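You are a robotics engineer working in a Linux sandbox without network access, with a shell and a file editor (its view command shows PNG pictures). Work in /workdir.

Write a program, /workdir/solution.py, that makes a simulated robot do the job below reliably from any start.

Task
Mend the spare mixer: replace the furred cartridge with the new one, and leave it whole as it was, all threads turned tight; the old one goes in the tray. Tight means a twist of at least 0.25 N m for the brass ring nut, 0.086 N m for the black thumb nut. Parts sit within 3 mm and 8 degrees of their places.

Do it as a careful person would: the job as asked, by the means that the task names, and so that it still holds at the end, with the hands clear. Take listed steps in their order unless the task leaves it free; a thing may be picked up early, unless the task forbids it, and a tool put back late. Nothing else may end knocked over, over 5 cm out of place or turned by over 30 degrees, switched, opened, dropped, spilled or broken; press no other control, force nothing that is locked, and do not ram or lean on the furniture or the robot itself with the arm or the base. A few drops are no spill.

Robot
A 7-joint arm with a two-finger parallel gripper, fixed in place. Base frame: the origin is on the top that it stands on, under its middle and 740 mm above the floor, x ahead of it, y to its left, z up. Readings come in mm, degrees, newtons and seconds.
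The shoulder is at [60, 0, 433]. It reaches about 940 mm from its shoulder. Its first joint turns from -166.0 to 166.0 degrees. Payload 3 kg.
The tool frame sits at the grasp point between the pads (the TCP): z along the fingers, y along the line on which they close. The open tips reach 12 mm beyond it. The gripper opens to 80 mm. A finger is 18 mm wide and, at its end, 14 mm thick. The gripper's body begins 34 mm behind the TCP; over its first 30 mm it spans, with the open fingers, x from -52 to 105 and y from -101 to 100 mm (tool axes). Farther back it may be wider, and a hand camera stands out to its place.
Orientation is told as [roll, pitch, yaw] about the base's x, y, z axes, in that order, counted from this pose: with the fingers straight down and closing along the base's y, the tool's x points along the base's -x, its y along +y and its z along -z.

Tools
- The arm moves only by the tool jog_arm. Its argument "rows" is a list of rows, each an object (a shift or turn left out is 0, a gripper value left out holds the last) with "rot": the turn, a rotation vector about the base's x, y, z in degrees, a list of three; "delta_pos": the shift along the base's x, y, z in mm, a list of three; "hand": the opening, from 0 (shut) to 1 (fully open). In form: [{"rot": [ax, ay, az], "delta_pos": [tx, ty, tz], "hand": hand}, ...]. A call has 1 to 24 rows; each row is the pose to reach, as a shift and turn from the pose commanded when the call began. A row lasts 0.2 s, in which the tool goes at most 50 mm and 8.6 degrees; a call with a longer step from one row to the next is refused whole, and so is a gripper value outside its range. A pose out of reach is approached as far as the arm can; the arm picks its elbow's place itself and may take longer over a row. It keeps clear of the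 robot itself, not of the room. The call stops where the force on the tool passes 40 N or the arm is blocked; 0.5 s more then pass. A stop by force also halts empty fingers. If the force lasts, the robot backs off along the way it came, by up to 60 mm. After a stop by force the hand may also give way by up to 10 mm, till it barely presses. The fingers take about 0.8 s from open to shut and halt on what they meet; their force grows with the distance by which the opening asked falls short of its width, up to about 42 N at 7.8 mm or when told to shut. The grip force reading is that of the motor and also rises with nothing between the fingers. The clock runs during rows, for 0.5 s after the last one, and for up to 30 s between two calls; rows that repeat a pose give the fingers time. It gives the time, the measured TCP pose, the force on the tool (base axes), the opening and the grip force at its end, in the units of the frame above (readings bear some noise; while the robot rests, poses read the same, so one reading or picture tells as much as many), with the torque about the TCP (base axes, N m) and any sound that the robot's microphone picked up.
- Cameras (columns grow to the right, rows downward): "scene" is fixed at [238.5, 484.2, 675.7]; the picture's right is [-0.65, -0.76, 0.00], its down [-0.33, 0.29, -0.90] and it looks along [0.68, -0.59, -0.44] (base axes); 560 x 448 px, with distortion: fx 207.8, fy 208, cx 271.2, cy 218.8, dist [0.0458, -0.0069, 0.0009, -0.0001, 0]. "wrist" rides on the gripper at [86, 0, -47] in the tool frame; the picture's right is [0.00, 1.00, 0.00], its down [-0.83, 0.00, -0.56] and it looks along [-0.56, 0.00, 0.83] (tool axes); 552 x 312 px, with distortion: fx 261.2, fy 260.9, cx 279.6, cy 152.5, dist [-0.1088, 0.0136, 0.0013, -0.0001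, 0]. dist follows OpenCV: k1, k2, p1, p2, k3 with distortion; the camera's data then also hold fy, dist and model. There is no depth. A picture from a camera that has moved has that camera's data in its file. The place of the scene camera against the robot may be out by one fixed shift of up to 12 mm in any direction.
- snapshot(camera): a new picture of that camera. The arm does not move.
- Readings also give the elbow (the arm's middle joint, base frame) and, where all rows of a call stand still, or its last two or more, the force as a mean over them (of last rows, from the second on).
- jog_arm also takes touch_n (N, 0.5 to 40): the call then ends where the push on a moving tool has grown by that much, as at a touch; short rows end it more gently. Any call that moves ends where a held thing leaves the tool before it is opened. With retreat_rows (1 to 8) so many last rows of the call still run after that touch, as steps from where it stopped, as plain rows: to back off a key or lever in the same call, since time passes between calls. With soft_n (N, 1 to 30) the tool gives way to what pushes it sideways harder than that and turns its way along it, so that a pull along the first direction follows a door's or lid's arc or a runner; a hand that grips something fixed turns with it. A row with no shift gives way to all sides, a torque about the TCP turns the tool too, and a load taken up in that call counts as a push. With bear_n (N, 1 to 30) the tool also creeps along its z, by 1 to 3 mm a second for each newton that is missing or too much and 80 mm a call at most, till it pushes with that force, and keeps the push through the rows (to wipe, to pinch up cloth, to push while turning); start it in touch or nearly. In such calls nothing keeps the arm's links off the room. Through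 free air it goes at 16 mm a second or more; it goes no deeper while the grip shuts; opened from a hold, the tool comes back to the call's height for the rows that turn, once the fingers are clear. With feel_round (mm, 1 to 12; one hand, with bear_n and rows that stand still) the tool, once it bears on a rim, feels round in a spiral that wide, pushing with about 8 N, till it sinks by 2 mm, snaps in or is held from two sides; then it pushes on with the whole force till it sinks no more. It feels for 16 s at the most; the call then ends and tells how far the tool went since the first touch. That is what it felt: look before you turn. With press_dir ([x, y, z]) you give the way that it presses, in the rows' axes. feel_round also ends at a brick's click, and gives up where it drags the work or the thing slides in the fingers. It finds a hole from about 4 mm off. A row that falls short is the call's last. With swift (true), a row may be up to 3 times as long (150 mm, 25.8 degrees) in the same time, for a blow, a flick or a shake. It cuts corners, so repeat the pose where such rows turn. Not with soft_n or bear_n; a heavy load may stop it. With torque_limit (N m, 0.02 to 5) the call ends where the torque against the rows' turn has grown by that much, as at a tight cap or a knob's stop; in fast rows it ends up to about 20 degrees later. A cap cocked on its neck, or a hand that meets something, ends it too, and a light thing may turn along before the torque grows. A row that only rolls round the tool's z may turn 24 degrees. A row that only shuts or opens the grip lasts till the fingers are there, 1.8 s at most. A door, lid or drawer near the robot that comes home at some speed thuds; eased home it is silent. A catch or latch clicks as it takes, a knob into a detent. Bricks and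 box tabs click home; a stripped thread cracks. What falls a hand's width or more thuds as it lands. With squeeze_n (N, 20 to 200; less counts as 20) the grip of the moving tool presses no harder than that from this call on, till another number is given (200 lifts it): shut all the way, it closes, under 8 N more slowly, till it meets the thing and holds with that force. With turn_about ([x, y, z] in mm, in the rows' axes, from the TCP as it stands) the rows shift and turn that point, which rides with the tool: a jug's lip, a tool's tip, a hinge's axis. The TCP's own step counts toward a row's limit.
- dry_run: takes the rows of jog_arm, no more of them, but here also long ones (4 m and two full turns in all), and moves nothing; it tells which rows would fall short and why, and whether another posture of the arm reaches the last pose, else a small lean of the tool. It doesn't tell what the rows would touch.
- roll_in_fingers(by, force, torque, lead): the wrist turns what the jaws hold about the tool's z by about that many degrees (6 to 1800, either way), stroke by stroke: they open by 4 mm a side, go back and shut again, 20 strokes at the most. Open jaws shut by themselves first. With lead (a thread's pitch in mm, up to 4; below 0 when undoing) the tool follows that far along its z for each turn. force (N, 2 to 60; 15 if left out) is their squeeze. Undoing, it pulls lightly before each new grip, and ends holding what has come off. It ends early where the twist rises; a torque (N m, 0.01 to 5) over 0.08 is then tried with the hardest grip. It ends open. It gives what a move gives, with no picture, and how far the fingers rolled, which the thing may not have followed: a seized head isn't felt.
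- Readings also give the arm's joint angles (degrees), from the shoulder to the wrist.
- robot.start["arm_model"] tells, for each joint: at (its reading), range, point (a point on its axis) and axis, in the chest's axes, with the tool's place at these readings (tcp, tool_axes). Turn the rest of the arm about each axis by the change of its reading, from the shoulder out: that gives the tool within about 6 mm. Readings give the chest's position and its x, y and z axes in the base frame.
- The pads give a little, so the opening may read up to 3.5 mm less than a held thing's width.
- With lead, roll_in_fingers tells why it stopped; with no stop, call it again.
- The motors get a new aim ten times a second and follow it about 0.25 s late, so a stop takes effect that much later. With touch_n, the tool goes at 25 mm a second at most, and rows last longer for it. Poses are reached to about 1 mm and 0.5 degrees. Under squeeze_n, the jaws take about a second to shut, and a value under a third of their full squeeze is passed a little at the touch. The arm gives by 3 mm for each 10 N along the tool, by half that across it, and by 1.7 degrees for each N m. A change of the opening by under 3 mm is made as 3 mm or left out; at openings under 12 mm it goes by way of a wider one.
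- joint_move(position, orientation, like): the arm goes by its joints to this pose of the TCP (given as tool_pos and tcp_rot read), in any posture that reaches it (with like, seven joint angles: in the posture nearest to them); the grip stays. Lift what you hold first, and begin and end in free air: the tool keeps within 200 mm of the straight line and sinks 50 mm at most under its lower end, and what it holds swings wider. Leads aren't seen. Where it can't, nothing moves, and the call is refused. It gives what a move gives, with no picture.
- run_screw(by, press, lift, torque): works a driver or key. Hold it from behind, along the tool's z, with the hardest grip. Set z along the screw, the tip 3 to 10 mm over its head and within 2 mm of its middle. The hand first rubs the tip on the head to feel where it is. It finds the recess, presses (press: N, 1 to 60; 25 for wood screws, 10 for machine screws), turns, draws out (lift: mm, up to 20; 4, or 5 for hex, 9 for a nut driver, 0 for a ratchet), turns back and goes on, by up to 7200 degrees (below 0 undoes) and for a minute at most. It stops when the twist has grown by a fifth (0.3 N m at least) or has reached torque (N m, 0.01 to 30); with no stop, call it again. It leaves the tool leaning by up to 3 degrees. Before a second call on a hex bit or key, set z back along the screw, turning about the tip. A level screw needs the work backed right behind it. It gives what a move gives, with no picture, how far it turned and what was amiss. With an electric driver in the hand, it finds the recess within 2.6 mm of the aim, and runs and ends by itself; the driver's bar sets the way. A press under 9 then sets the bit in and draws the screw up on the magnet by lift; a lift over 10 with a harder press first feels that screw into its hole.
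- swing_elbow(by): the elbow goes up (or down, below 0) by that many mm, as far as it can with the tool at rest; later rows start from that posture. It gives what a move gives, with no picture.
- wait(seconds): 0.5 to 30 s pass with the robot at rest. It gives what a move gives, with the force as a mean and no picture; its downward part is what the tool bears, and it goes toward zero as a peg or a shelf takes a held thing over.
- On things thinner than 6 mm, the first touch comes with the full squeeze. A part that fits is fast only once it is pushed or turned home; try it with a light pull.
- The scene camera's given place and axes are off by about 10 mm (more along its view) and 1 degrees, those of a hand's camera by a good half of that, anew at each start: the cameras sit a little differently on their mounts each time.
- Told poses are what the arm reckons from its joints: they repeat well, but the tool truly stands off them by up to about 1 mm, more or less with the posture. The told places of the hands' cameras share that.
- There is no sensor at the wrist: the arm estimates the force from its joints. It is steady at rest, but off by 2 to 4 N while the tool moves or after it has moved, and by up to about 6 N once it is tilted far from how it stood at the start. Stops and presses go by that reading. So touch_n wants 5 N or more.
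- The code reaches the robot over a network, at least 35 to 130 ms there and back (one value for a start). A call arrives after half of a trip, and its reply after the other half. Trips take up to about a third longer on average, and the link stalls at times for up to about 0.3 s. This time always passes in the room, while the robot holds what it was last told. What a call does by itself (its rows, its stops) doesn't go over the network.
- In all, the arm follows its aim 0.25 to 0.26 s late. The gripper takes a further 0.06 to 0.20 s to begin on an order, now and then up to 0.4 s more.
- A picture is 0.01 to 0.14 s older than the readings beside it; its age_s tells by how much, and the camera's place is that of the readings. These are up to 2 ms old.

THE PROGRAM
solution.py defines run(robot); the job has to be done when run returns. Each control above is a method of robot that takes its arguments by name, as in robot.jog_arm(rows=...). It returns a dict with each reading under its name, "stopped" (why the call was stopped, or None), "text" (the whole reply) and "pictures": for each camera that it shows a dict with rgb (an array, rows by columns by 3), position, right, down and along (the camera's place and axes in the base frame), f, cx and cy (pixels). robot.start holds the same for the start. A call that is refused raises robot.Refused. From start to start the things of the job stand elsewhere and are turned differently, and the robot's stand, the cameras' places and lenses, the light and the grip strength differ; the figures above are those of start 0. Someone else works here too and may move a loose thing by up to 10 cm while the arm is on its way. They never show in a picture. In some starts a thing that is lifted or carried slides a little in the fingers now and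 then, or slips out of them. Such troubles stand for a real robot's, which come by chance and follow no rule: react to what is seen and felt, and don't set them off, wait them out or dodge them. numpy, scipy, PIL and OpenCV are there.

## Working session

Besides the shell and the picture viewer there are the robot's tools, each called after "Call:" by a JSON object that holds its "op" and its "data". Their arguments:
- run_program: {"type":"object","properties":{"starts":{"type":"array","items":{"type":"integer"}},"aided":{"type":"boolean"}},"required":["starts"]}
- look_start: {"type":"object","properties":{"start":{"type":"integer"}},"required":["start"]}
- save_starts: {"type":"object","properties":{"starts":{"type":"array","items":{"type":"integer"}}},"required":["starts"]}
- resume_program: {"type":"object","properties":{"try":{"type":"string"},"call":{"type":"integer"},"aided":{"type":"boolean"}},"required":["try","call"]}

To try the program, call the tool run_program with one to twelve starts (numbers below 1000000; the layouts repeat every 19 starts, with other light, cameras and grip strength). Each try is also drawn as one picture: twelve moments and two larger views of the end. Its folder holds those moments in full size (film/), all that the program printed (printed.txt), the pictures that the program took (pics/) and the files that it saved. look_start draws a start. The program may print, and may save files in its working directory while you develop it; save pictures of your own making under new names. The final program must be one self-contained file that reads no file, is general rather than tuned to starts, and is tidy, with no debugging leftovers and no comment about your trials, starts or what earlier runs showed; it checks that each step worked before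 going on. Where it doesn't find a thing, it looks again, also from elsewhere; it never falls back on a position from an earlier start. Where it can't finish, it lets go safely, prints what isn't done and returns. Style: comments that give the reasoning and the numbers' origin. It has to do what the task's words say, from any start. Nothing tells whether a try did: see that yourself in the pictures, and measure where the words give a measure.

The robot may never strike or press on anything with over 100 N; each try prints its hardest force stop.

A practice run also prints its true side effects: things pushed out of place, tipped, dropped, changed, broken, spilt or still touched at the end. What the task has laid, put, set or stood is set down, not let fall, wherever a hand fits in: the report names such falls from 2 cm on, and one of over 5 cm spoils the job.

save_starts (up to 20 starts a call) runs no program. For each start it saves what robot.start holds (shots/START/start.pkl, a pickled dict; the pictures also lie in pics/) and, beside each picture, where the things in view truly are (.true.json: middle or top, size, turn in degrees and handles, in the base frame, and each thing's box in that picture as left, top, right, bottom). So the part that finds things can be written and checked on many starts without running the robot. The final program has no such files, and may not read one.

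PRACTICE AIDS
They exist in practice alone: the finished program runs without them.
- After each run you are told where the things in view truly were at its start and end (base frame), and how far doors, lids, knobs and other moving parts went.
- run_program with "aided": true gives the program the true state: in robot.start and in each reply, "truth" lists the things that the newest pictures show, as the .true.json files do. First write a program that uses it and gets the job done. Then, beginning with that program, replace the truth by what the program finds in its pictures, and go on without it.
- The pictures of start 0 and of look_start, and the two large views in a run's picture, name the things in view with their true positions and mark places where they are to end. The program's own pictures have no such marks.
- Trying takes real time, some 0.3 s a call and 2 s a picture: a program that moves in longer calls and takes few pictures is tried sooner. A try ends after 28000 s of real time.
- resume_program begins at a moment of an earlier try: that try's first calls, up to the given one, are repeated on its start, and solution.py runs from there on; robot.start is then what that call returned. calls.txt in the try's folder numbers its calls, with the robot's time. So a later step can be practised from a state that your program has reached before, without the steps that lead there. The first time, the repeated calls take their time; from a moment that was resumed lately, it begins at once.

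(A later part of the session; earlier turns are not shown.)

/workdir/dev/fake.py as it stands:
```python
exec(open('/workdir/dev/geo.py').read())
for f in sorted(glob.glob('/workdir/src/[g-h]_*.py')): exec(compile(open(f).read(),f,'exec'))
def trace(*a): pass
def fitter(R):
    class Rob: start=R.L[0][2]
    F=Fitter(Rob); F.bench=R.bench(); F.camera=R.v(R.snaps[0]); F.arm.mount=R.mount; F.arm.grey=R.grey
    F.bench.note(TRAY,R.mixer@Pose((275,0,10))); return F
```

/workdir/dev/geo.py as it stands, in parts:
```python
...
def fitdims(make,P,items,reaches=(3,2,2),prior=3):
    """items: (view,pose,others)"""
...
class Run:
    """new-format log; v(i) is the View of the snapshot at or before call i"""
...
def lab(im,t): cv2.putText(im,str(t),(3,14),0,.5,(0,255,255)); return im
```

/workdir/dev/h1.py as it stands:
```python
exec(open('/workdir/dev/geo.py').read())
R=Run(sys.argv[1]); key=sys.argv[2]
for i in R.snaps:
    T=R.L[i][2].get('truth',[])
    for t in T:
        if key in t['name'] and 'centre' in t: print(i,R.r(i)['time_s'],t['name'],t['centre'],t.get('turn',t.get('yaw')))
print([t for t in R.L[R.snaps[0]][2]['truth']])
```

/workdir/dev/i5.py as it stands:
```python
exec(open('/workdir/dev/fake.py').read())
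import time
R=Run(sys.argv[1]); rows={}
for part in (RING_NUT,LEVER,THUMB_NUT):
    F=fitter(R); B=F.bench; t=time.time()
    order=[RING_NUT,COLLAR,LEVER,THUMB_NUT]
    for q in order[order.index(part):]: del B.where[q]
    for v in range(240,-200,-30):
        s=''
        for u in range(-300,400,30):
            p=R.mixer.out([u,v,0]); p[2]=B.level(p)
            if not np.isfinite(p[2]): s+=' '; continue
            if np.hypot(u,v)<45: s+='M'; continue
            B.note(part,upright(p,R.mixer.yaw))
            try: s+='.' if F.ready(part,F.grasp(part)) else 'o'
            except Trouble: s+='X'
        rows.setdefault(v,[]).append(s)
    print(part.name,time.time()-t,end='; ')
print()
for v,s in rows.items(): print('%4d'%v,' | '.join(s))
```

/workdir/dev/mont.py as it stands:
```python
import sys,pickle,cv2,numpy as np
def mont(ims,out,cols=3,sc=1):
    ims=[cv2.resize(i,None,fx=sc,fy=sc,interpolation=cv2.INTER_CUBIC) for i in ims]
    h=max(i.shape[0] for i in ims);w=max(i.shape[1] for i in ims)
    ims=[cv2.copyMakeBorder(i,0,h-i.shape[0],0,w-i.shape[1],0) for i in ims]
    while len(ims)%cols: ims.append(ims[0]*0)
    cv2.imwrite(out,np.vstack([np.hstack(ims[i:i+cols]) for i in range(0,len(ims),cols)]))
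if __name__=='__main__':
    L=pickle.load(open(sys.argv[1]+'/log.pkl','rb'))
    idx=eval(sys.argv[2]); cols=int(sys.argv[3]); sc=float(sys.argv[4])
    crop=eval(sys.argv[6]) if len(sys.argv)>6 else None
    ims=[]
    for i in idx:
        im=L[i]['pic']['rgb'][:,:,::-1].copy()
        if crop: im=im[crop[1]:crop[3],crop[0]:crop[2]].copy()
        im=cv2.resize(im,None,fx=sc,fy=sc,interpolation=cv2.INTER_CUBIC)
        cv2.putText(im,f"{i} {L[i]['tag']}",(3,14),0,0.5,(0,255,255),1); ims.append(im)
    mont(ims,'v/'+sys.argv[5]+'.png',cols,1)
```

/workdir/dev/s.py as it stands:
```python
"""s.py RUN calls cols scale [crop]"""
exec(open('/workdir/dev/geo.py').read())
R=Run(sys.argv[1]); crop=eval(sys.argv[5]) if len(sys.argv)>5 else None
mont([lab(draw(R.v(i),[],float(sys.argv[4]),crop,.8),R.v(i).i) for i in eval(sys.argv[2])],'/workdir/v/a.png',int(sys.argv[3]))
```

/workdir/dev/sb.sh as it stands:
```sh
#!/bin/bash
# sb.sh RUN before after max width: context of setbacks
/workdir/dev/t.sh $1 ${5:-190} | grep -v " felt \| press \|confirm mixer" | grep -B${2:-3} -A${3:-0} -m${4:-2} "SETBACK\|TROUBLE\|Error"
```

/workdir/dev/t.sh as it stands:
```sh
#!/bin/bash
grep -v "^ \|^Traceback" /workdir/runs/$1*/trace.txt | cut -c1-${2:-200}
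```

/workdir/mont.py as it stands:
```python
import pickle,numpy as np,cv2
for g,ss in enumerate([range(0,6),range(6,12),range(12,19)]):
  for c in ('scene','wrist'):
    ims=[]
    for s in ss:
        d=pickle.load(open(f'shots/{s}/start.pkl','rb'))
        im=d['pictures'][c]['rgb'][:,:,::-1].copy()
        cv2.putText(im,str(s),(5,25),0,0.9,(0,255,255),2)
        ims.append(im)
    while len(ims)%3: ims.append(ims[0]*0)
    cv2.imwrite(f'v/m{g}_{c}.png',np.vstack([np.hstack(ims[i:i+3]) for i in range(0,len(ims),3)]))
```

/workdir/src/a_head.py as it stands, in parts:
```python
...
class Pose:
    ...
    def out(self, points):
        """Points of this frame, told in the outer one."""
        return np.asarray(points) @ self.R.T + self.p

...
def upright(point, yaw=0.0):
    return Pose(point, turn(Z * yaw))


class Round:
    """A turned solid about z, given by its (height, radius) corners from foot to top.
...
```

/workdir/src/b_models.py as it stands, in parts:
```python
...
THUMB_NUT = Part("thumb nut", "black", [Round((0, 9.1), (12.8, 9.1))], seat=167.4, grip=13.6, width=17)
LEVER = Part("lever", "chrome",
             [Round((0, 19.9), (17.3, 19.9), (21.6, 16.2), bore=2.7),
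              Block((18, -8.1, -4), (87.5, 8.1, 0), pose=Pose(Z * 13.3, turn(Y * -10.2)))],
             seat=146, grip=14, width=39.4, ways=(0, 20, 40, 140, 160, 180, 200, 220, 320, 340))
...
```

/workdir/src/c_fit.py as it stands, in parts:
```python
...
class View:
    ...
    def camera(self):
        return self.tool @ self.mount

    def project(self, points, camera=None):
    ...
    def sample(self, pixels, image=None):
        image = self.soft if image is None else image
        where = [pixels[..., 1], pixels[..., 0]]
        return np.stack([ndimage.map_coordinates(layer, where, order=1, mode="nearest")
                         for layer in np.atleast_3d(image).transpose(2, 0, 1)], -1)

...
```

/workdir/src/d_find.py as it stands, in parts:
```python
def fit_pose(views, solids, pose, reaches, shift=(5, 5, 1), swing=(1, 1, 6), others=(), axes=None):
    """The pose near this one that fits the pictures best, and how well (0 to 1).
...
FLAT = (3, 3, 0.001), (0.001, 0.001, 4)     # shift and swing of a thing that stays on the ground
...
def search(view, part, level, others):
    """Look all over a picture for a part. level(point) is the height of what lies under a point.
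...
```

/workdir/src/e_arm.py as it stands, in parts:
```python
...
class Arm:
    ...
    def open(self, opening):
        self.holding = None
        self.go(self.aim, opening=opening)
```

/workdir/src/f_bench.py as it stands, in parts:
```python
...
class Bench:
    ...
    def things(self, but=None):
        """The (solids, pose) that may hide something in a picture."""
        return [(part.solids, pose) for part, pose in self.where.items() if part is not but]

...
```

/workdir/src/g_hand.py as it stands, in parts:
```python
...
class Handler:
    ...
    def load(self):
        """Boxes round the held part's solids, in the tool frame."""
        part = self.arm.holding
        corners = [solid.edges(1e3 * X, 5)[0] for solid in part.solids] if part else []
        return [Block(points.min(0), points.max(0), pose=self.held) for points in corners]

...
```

```bash
cd /workdir && cat > dev/q.py <<'E'
import sys,pickle,numpy as np
L=pickle.load(open(f'/workdir/runs/{sys.argv[1]}/log.pkl','rb'))
for i in range(int(sys.argv[2]),min(len(L),int(sys.argv[3])+1)):
    n,k,r=L[i]
    if isinstance(r,dict) and 'joint angles' in r: print(i,n[:4],len(k.get('rows',[])),r['time_s'],np.round(r['tool_pos']),np.round(r['tcp_rot']),np.round(r['joint angles']))
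E
python dev/q.py 018_start53 400 403; python dev/q.py 018_start53 466 469; python dev/h1.py 018_start53 thumb | cut -c1-150 | tail -22;  dev/t.sh 018_start53 150 | awk '($1>61 && $1<100) || ($1>375 && $1<453)' | grep "examine\|sight\|seated\|SETB"
```

```text
400 jog_ 4 645.7 [417. -61.  65.] [ -0. -20. 150.] [ -14.   30.    3.  145.   12.   24. -173.]
401 jog_ 1 647.4 [416. -61.  71.] [ -0. -20. 150.] [ -14.   29.    3.  145.   12.   25. -173.]
402 jog_ 24 652.9 [382. -54.  72.] [ 27.  -2. -26.] [-32.  29.  18. 150. 103.  18. -93.]
403 jog_ 15 656.1 [364. -50.  71.] [  14.   41. -114.] [-52.  32.  24. 154. 113.  32. -28.]
466 jog_ 4 759.3 [573. 257.  63.] [  0.  25. 142.] [ 34.  44.  -7. 115. -60.  21. -55.]
467 jog_ 4 760.9 [572. 256. 206.] [  0.  25. 142.] [ 29.  23.   0. 125. -49.  32. -70.]
468 jog_ 24 766.5 [442.  66. 207.] [ 28. -14. -36.] [ -94.   52.   73.  157. -124.   24.  118.]
469 jog_ 14 768.9 [394.  -2. 206.] [ 31.  27. -86.] [-143.   99.   56.  170. -116.   54.  119.]
385 620.0 black thumb nut [405.0, -55.0, 17.0] 119.0
389 626.5 black thumb nut [405.0, -55.0, 17.0] 119.0
393 637.1 black thumb nut [405.0, -55.0, 17.0] 119.0
395 638.0 black thumb nut [405.0, -55.0, 17.0] 119.0
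410 665.8 black thumb nut [438.0, -2.0, 17.0] -145.0
414 673.6 black thumb nut [438.0, -2.0, 17.0] -145.0
417 678.0 black thumb nut [438.0, -2.0, 17.0] -145.0
421 684.9 black thumb nut [438.0, -2.0, 17.0] -145.0
426 696.6 black thumb nut [438.0, -2.0, 17.0] -145.0
428 697.6 black thumb nut [438.0, -2.0, 17.0] -145.0
437 715.9 black thumb nut [590.0, 244.0, 68.0] -32.0
440 718.6 black thumb nut [590.0, 244.0, 69.0] -31.0
448 733.1 black thumb nut [586.0, 246.0, 19.0] -39.0
453 741.1 black thumb nut [586.0, 246.0, 19.0] -39.0
457 748.8 black thumb nut [586.0, 246.0, 19.0] -39.0
459 749.8 black thumb nut [586.0, 246.0, 19.0] -39.0
470 768.9 black thumb nut [397.0, -3.0, 200.0] 171.0
472 770.2 black thumb nut [397.0, -6.0, 199.0] 172.0
474 771.5 black thumb nut [397.0, -6.0, 199.0] 172.0
476 773.0 black thumb nut [397.0, -6.0, 199.0] 172.0
478 774.7 black thumb nut [397.0, -6.0, 199.0] 172.0
[{'name': 'new cartridge', 'centre': [678.0, 136.0, 50.0], 'size': [38.0, 35.0, 80.0], 'yaw': -9.0, 'tilt': 0, 'foot_top_z': [10.0, 90.0]}, {'name': '
69 121s sight thumb nut ((0.10 [654.0 107.9 9.5] 0.03) (0.10 [654.0 108.0 22.3] 179.97) (0.08 [264.9 -58.9 9.1] 89.99))
71 126s sight thumb nut ((0.15 [694.6 223.0 10.5] 0.02) (0.15 [694.6 223.0 23.3] 179.98) (0.03 [682.9 236.3 19.4] 89.99))
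74 129s sight thumb nut ((0.96 [359.2 -197.0 9.1] 90.01) (0.70 [363.1 -192.4 0.30] 0.02) (0.70 [363.1 -192.4 13.1] 179.97))
78 136s sight thumb nut ((0.72 [359.0 -197.5 8.40] 89.98) (0.66 [358.7 -189.3 12.0] 179.90) (0.62 [358.7 -189.3 -0.75] 0.10))
78 136s examine thumb nut (0.72) [359.4 -197.0 6.02] 89.77 -124.89
81 141s sight thumb nut ((0.63 [366.3 -186.7 9.8] 89.98) (0.58 [365.0 -195.7 13.2] 179.88) (0.57 [365.0 -195.6 0.42] 0.12))
81 141s examine thumb nut (0.73 0.75) [359.1 -197.4 7.11] 85.45 -124.75
385 620s sight thumb nut ((0.71 [405.1 -55.2 10.4] 0.18) (0.71 [405.1 -55.2 23.2] 179.82) (0.48 [402.2 -63.1 19.2] 90.01))
385 620s examine thumb nut (0.72) [405.9 -54.4 19.9] 178.44 -0.03
389 626s sight thumb nut ((0.86 [404.7 -54.5 22.8] 179.76) (0.85 [404.7 -54.5 10.0] 0.24) (0.64 [395.8 -53.0 19.8] 90.16))
389 626s examine thumb nut (0.78 0.89) [405.2 -54.6 21.4] 178.51 -0.01
403 656s SETBACK the thumb nut has slipped out of the fingers
410 666s sight thumb nut ((0.72 [293.9 -395.7 9.5] 90.00) (0.40 [338.8 -353.1 13.1] 179.99) (0.40 [338.8 -353.1 0.28] 0.02))
410 666s examine thumb nut (0.73) [294.0 -395.6 9.5] 90.02 -4.10
414 674s sight thumb nut ()
414 674s examine thumb nut (0.73 0.00) [294.1 -394.5 9.8] 90.11 -4.56
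417 678s sight thumb nut ((0.80 [440.1 7.91 20.0] 89.97) (0.78 [438.9 1.15 24.6] 179.98) (0.78 [438.9 1.15 11.8] 0.03))
417 678s examine thumb nut (0.39 0.00 0.78) [437.4 -0.59 25.1] 179.46 -0.01
421 685s sight thumb nut ((0.94 [439.1 -1.45 24.4] 179.89) (0.89 [439.0 -1.46 11.6] 0.12) (0.50 [447.0 -1.22 19.2] 89.97))
421 685s examine thumb nut (0.28 0.00 0.78 0.94) [439.3 -1.46 24.9] 178.53 0.01
448 733s sight thumb nut ((0.57 [581.1 249.6 18.5] 90.04) (0.56 [582.4 245.3 21.6] 179.90) (0.56 [582.4 245.3 8.79] 0.10))
448 733s examine thumb nut (0.65) [581.2 250.3 15.7] 92.61 -38.57
```

```bash
cd /workdir && cat > dev/z.py <<'E'
"""z.py RUN name calls [half] : zoom on a thing by truth"""
exec(open('/workdir/dev/geo.py').read())
R=Run(sys.argv[1]); ims=[]; half=float(sys.argv[4]) if len(sys.argv)>4 else 22
for i in eval(sys.argv[3]):
    v=R.v(i); t=next(t for k in [v.i]+R.snaps[R.snaps.index(v.i):] for n,t in R.v(k).T.items() if sys.argv[2] in n)
    c=v.project(np.array(t['centre'])); h=half*v.focal[0]/np.linalg.norm(v.camera.p-t['centre']); s=130/h
    im=cv2.warpAffine((255*(v.rgb[:,:,::-1]/255)**.6).astype('u1'),np.array([[s,0,130-s*c[0]],[0,s,130-s*c[1]]]),(260,260),flags=cv2.INTER_CUBIC)
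    ims.append(lab(im,f"{v.i} tilt {t['tilt']}"))
mont(ims,'/workdir/v/a.png',6)
E
python dev/z.py 018_start53 thumb "[27,74,78,81,385,389,393,395,417,421,426,428,437,448,453,457,459,470]"; python dev/s.py 018_start53 "[410,414]" 2 1; cp v/a.png v/b.png; python dev/z.py 018_start53 thumb "[27,74,78,81,385,389,393,395,417,421,426,428,437,448,453,457,459,470]"
```

```text
(no output)
```

View /workdir/v/a.png

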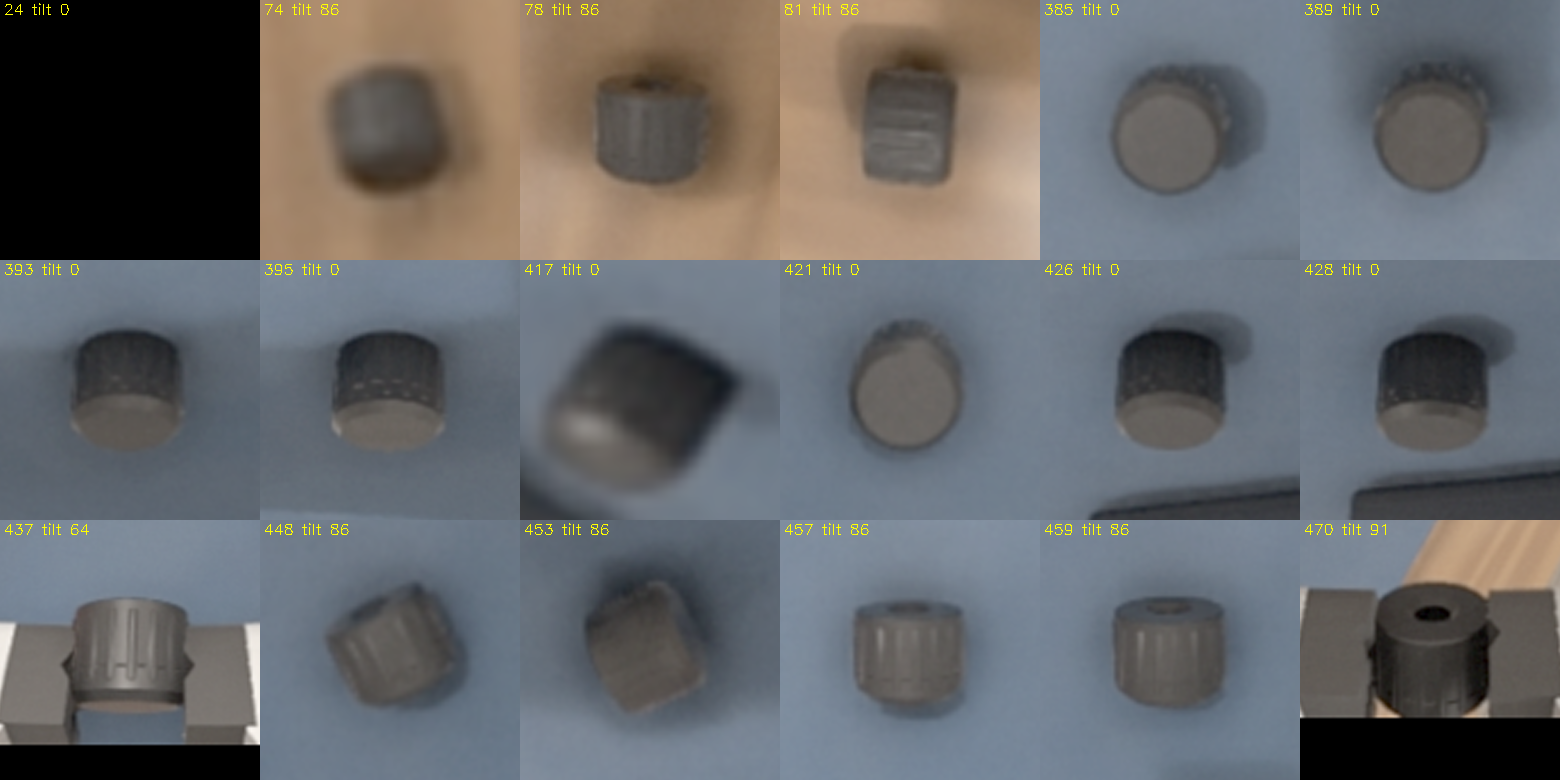

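View /workdir/v/b.png

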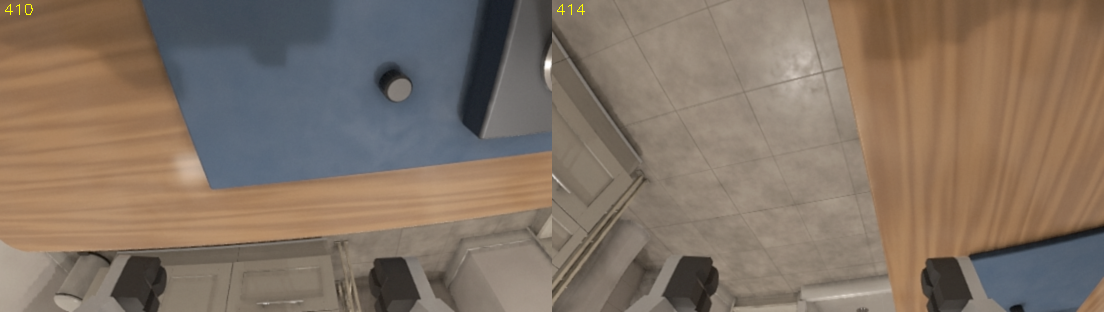

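```bash
cd /workdir && dev/sb.sh 018_start55 7 0 2 170 | tail -14; echo; dev/sb.sh 018_start61 4 6 1 170; echo; dev/t.sh 018_start57 170 | grep -v " felt \| press \|confirm mixer\| pull " | awk '$1>75 && $1<365' | grep -v "sight\|tray\|furred\|ring nut"
```

```text
341 562s lower lever (0 0 0) 146.00 (-0.60 -1.40 0.70) [0.32 0.72 -0.00 0.00 -0.00 0.07]
351 570s seated lever 0.88 (0.74 0.72) [-0.28 0.08 -0.11] 2.90 -0.14
351 570s pick thumb nut [299.5 309.5 23.6 0.00 0.00 89.8]
354 575s confirm thumb nut 0.25 0.29 [-3.66 0.07 0.00] -0.00
354 575s SETBACK the thumb nut isn't where it was
--
418 676s sight thumb nut ((0.81 [316.5 233.6 11.1] 0.14) (0.81 [316.5 233.6 23.9] 179.86) (0.56 [311.9 241.0 19.8] 90.18))
418 676s examine thumb nut (0.62) [319.2 232.4 16.7] 179.28 -0.00
421 680s sight thumb nut ((0.77 [316.6 232.6 22.4] 179.90) (0.77 [316.6 232.7 9.6] 0.10) (0.51 [319.8 235.7 19.0] 89.96))
421 680s examine thumb nut (0.77 0.75) [316.9 232.9 21.3] 179.07 0.00
421 680s pick thumb nut [316.8 233.0 25.6 -25.0 43.3 30.0]
424 685s confirm thumb nut 0.75 0.93 [-0.02 -0.70 -3.61] 0.01
426 686s confirm thumb nut 0.78 0.97 [0.10 0.23 -2.32] -0.00
431 693s SETBACK the fingers met something over the thumb nut

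306 493s seated ring nut 0.87 (0.50 0.27) [0.18 0.27 -0.26] 1.21 0.01
306 493s pick collar [75.1 539.7 22.0 0.00 0.00 120.4]
309 498s confirm collar 0.91 0.53 [-0.04 0.27 0.00] -0.01
311 499s confirm collar 0.87 0.52 [0.07 0.47 0.00] -0.01
317 507s SETBACK the fingers missed the collar
325 516s sight collar ((0.85 [94.5 616.0 -0.04] 0.32) (0.48 [-109.2 560.8 26.3] 89.48) (0.47 [96.4 611.7 29.6] 179.83))
325 516s examine collar (0.85) [94.4 616.1 -0.00] 0.00 0.00
329 523s sight collar ((0.90 [94.1 615.3 -0.20] 0.93) (0.53 [97.2 617.5 29.2] 179.83) (0.38 [-128.1 571.7 -0.39] 0.02))
329 523s examine collar (0.85 0.90) [94.4 615.8 0.00] 0.00 0.02
329 523s pick collar [94.4 615.8 22.0 0.00 0.00 150.0]
332 528s confirm collar 0.90 0.54 [-0.78 -0.31 0.00] -0.01

76 132s grip lever 39.30 [-0.04 0.01 -0.20 -0.21 0.07 -0.04]
78 136s put lever [332.5 148.5 23.9 -0.00 -0.00 -15.0] 31.54
80 140s !! jog_arm ft_torque: [0.09, -0.15, -0.01] | heard: thud | stopped in row 3: the held thing left the tool; the commanded pose is now the measured one
80 140s SETBACK the lever has slipped out of the fingers
88 153s examine lever (0.79) [278.3 155.3 26.7] 178.15 -175.21
92 158s examine lever (0.54 0.66) [285.5 153.9 32.3] 179.18 -129.24
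102 175s grip collar 52.40 [-0.05 0.10 0.10 0.03 0.18 0.38]
103 177s !! jog_arm ft_torque: [-0.16, 0.0, -0.22] | heard: pop
104 179s put collar [523.2 445.6 22.3 -38.6 -10.6 105.4] 32.60
105 183s !! jog_arm ft_torque: [-0.19, 0.14, -0.18] | heard: thud | stopped in row 10: the held thing left the tool; the commanded pose is now the measured one
105 183s SETBACK the collar has slipped out of the fingers
113 192s examine collar (0.59) [364.2 394.3 25.9] 91.93 31.50
117 198s examine collar (0.24 0.48) [394.1 435.8 31.2] 88.32 -62.05
123 209s examine collar (0.24 0.48 0.08) [393.9 435.7 31.3] 88.29 -62.08
126 212s examine collar (0.11 0.14 0.87 0.73) [406.8 534.8 28.6] 178.33 0.02
209 349s pick new cartridge [653.5 202.1 62.0 0.00 0.00 30.0]
213 355s confirm new cartridge 0.81 0.76 [-0.02 0.15 -0.00] 0.00
215 356s confirm new cartridge 0.82 0.80 [0.07 -0.18 -0.00] 0.00
221 364s grip new cartridge 8.80 [0.06 0.15 -0.30 0.50 -0.06 0.11]
224 368s !! jog_arm ft_torque: [0.27, -0.22, 0.03] | stopped in row 4: the held thing left the tool; the commanded pose is now the measured one
224 368s SETBACK the new cartridge has slipped out of the fingers
233 381s examine new cartridge (0.64) [576.4 197.6 10.0] 0.00 -0.00
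237 388s examine new cartridge (0.64 0.64) [576.4 197.6 10.0] 0.00 0.00
237 388s pick new cartridge [576.4 197.6 72.0 0.00 0.00 126.0]
240 394s confirm new cartridge 0.77 0.99 [0.35 -0.03 -0.00] 0.00
242 395s confirm new cartridge 0.78 0.99 [0.18 0.04 -0.00] 0.00
245 400s grip new cartridge 8.80 [0.05 -0.16 -0.50 0.06 -0.08 0.10]
250 404s hold new cartridge 0.78 0.29 free 0.85 [0.30 0.17 -1.56] 1.77 False
253 410s lower new cartridge (0 0 0) 110.00 (-3.70 -1.00 2.00) [0.27 0.11 -1.00 0.14 -0.14 -0.34]
262 419s hold new cartridge 0.64 0.34 free 0.66 [0.33 0.15 -0.06] 0.95 False
273 429s seated new cartridge 0.71 (0.68 0.38) [1.14 0.40 -0.42] 0.69 1.96
322 523s !! roll_in_fingers ft_torque: [-0.12, -0.09, -0.11] | fingers rolled: 1.0 | strokes: 2 | stopped: the twist at the wrist rose to the torque asked for
332 531s pick collar [407.1 534.5 15.4 -0.01 20.0 180.0]
337 542s confirm collar 0.77 0.12 [-1.05 -1.24 -0.55] 0.94
337 542s SETBACK the collar isn't where it was
343 548s examine collar (0.87) [406.0 534.0 25.5] 173.98 0.08
347 554s examine collar (0.77 0.82) [406.0 533.7 25.4] 174.64 0.18
347 554s pick collar [404.9 534.5 15.4 -17.4 9.9 240.2]
351 562s confirm collar 0.58 0.09 [-0.46 -2.42 1.02] 0.96
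351 562s SETBACK the collar isn't where it was
357 570s examine collar (0.81) [406.2 534.2 26.0] 175.54 -0.14
361 578s examine collar (0.84 0.84) [406.1 533.8 26.1] 176.58 0.10
361 578s pick collar [405.3 534.1 15.4 -17.3 10.0 240.1]
```

```bash
cd /workdir && python dev/h1.py 018_start57 lever | head -9 | cut -c1-90| tail -5;  python dev/h1.py 018_start57 collar | cut -c1-90 | awk '$1>105 && $1<135'; python dev/z.py 018_start57 lever "[88,92]" 70; cp v/a.png v/b.png; python dev/z.py 018_start57 collar "[113,117,126,337,343,351]" 40; python - <<'E'
import cv2,numpy as np
a=cv2.imread('/workdir/v/a.png'); b=cv2.imread('/workdir/v/b.png'); cv2.imwrite('/workdir/v/a.png',np.hstack([a[:,:1560],b[:,:520]]))
E
```

```text
11 20.0 chrome tap lever [490.0, 222.0, 161.0] 45.0
14 23.3 chrome tap lever [490.0, 222.0, 161.0] 45.0
16 25.4 chrome tap lever [490.0, 222.0, 161.0] 45.0
19 32.6 chrome tap lever [490.0, 222.0, 161.0] 45.0
22 38.9 chrome tap lever [490.0, 222.0, 161.0] 45.0
113 192.3 chrome collar [405.0, 534.0, 14.0] -7.0
117 197.9 chrome collar [405.0, 534.0, 14.0] -7.0
123 209.4 chrome collar [405.0, 534.0, 14.0] -7.0
126 212.4 chrome collar [405.0, 534.0, 14.0] -7.0
131 225.1 chrome collar [405.0, 534.0, 14.0] -7.0
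```

View /workdir/v/a.png

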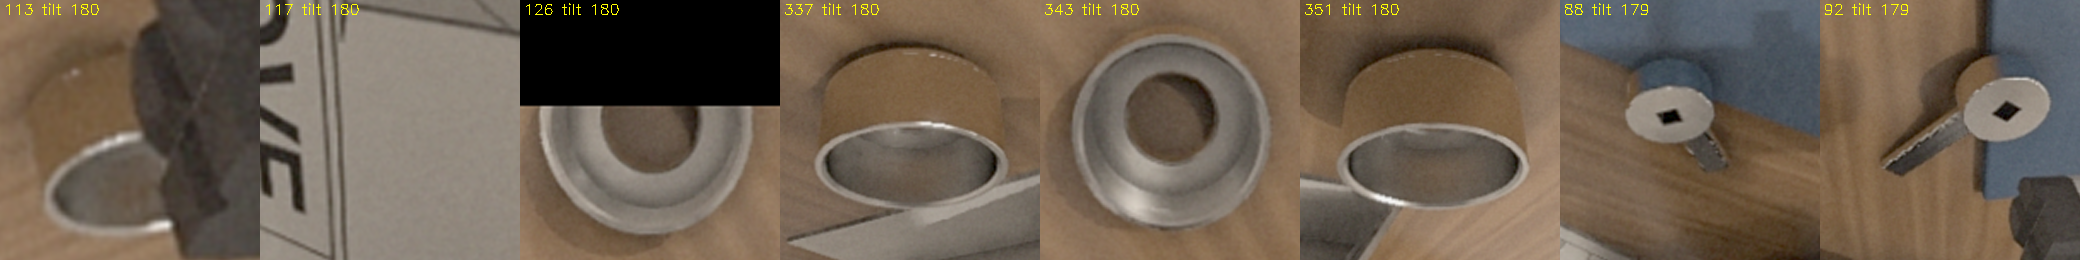

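```bash
cd /workdir
cat > dev/j1.py <<'E'
exec(open('/workdir/dev/fake.py').read())
items=[]; tones=[]
for name in ('018_start53','018_start55','018_start51','018_start54','018_start56','018_start61','018_start62','017_start47'):
    R=Run(name); T=[]
    for i in R.snaps[7:]:
        v=R.v(i); t=v.T.get('black thumb nut')
        if not t or t['centre'][2]>25 or t['tilt']>2: continue
        p=upright(np.array(t['centre'])-Z*7); d=np.linalg.norm(v.camera.p-p.p)
        if d>220: continue
        p,s=fit_pose([v],THUMB_NUT.shape,p,(5,3,2,2),*FLAT)
        if s<.6: continue
        if d<150: items.append((v,p,[]))
        tn=np.log((v.sample(v.project(p.out([(x,y,12.8) for x in (-4,0,4) for y in (-4,0,4)]))).mean(0)+4)/v.grey)
        T.append((tn[1],tn[2]-tn[0],tn[0]+tn[2]-2*tn[1]))
    print(name,len(T),np.min(T,0).round(2),np.median(T,0).round(2),np.max(T,0).round(2))
fitdims(lambda r,h,H,t:[Round((0,r),(h,r),(H,t))],dict(r=9.1,h=12,H=13.8,t=7.8),items,(2,2,1.5))
R=Run('018_start57'); F=fitter(R); B=F.bench; V=[R.v(88),R.v(92)]
print(R.v(131).T.get('chrome tap lever'))
for v in V:
    for l,g in search(v,LEVER,B.level,B.things(LEVER))[:3]:
        print('%.2f'%l,g.p.round(1),round(g.tilt),round(g.yaw),end=' -> ')
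        for re in ((6,4,2,2),(10,7,5,3,2,2)):
            q,s=fit_pose(V,LEVER.shape,g,re,(5,5,5),(3,3,6),B.things(LEVER)); print('%.2f'%s,q.p.round(1),round(q.tilt),round(q.yaw),end=' | ')
        print()
E
python dev/j1.py
```

```text
018_start53 8 [-0.63  0.03  0.  ] [-0.45  0.06  0.02] [0.2  0.09 0.03]
018_start55 26 [-0.95  0.02 -0.02] [-0.67  0.07  0.01] [-0.33  0.09  0.02]
018_start51 6 [-0.52  0.04 -0.  ] [-0.41  0.04  0.  ] [-0.3   0.05  0.02]
018_start54 7 [-0.82  0.02  0.  ] [-0.72  0.03  0.01] [0.03 0.08 0.02]
018_start56 3 [-0.46  0.09  0.01] [-0.25  0.1   0.02] [-0.07  0.1   0.02]
018_start61 10 [-0.74  0.02 -0.  ] [-0.49  0.08  0.01] [0.44 0.3  0.02]
018_start62 7 [-0.35  0.06  0.  ] [-0.14  0.07  0.01] [0.11 0.08 0.02]
017_start47 6 [-0.79  0.02  0.01] [-0.48  0.06  0.02] [-0.16  0.08  0.02]
r=9.1(0.0) h=12.7(0.0) H=14.2(0.0) t=7.6(0.0) score 0.78
{'name': 'chrome tap lever', 'centre': [251.0, 152.0, 16.0], 'size': [107.0, 40.0, 30.0], 'yaw': -176.0, 'tilt': 179, 'foot_top_z': [0.0, 31.0]}
0.60 [276.  155.9  24.3] 175 -172 -> 0.47 [277.6 155.5  25.8] 175 -173 | 0.66 [282.9 154.3  30.8] 179 -175 | 
0.41 [270.3 159.5   1.7] 0 30 -> 0.32 [268.9 160.5   0.9] 3 30 | 0.32 [269.1 160.3   1. ] 3 30 | 
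0.37 [296.3 147.9  28. ] 90 -120 -> 0.21 [296.3 148.   25.5] 87 -123 | 0.35 [293.7 149.   23.4] 94 -124 | 
0.63 [284.8 152.1  29.9] 176 -130 -> 0.53 [285.5 153.9  32.3] 179 -129 | 0.45 [285.4 154.2  33. ] 176 -130 | 
0.62 [284.6 151.8  12.4] 0 -135 -> 0.51 [285.9 154.2  14.8] 2 -134 | 0.51 [285.9 154.2  14.8] 2 -134 | 
0.42 [290.  166.6  27.1] 90 162 -> 0.36 [289.3 165.   24.5] 88 161 | 0.34 [288.9 164.6  24.5] 89 161 | 
```

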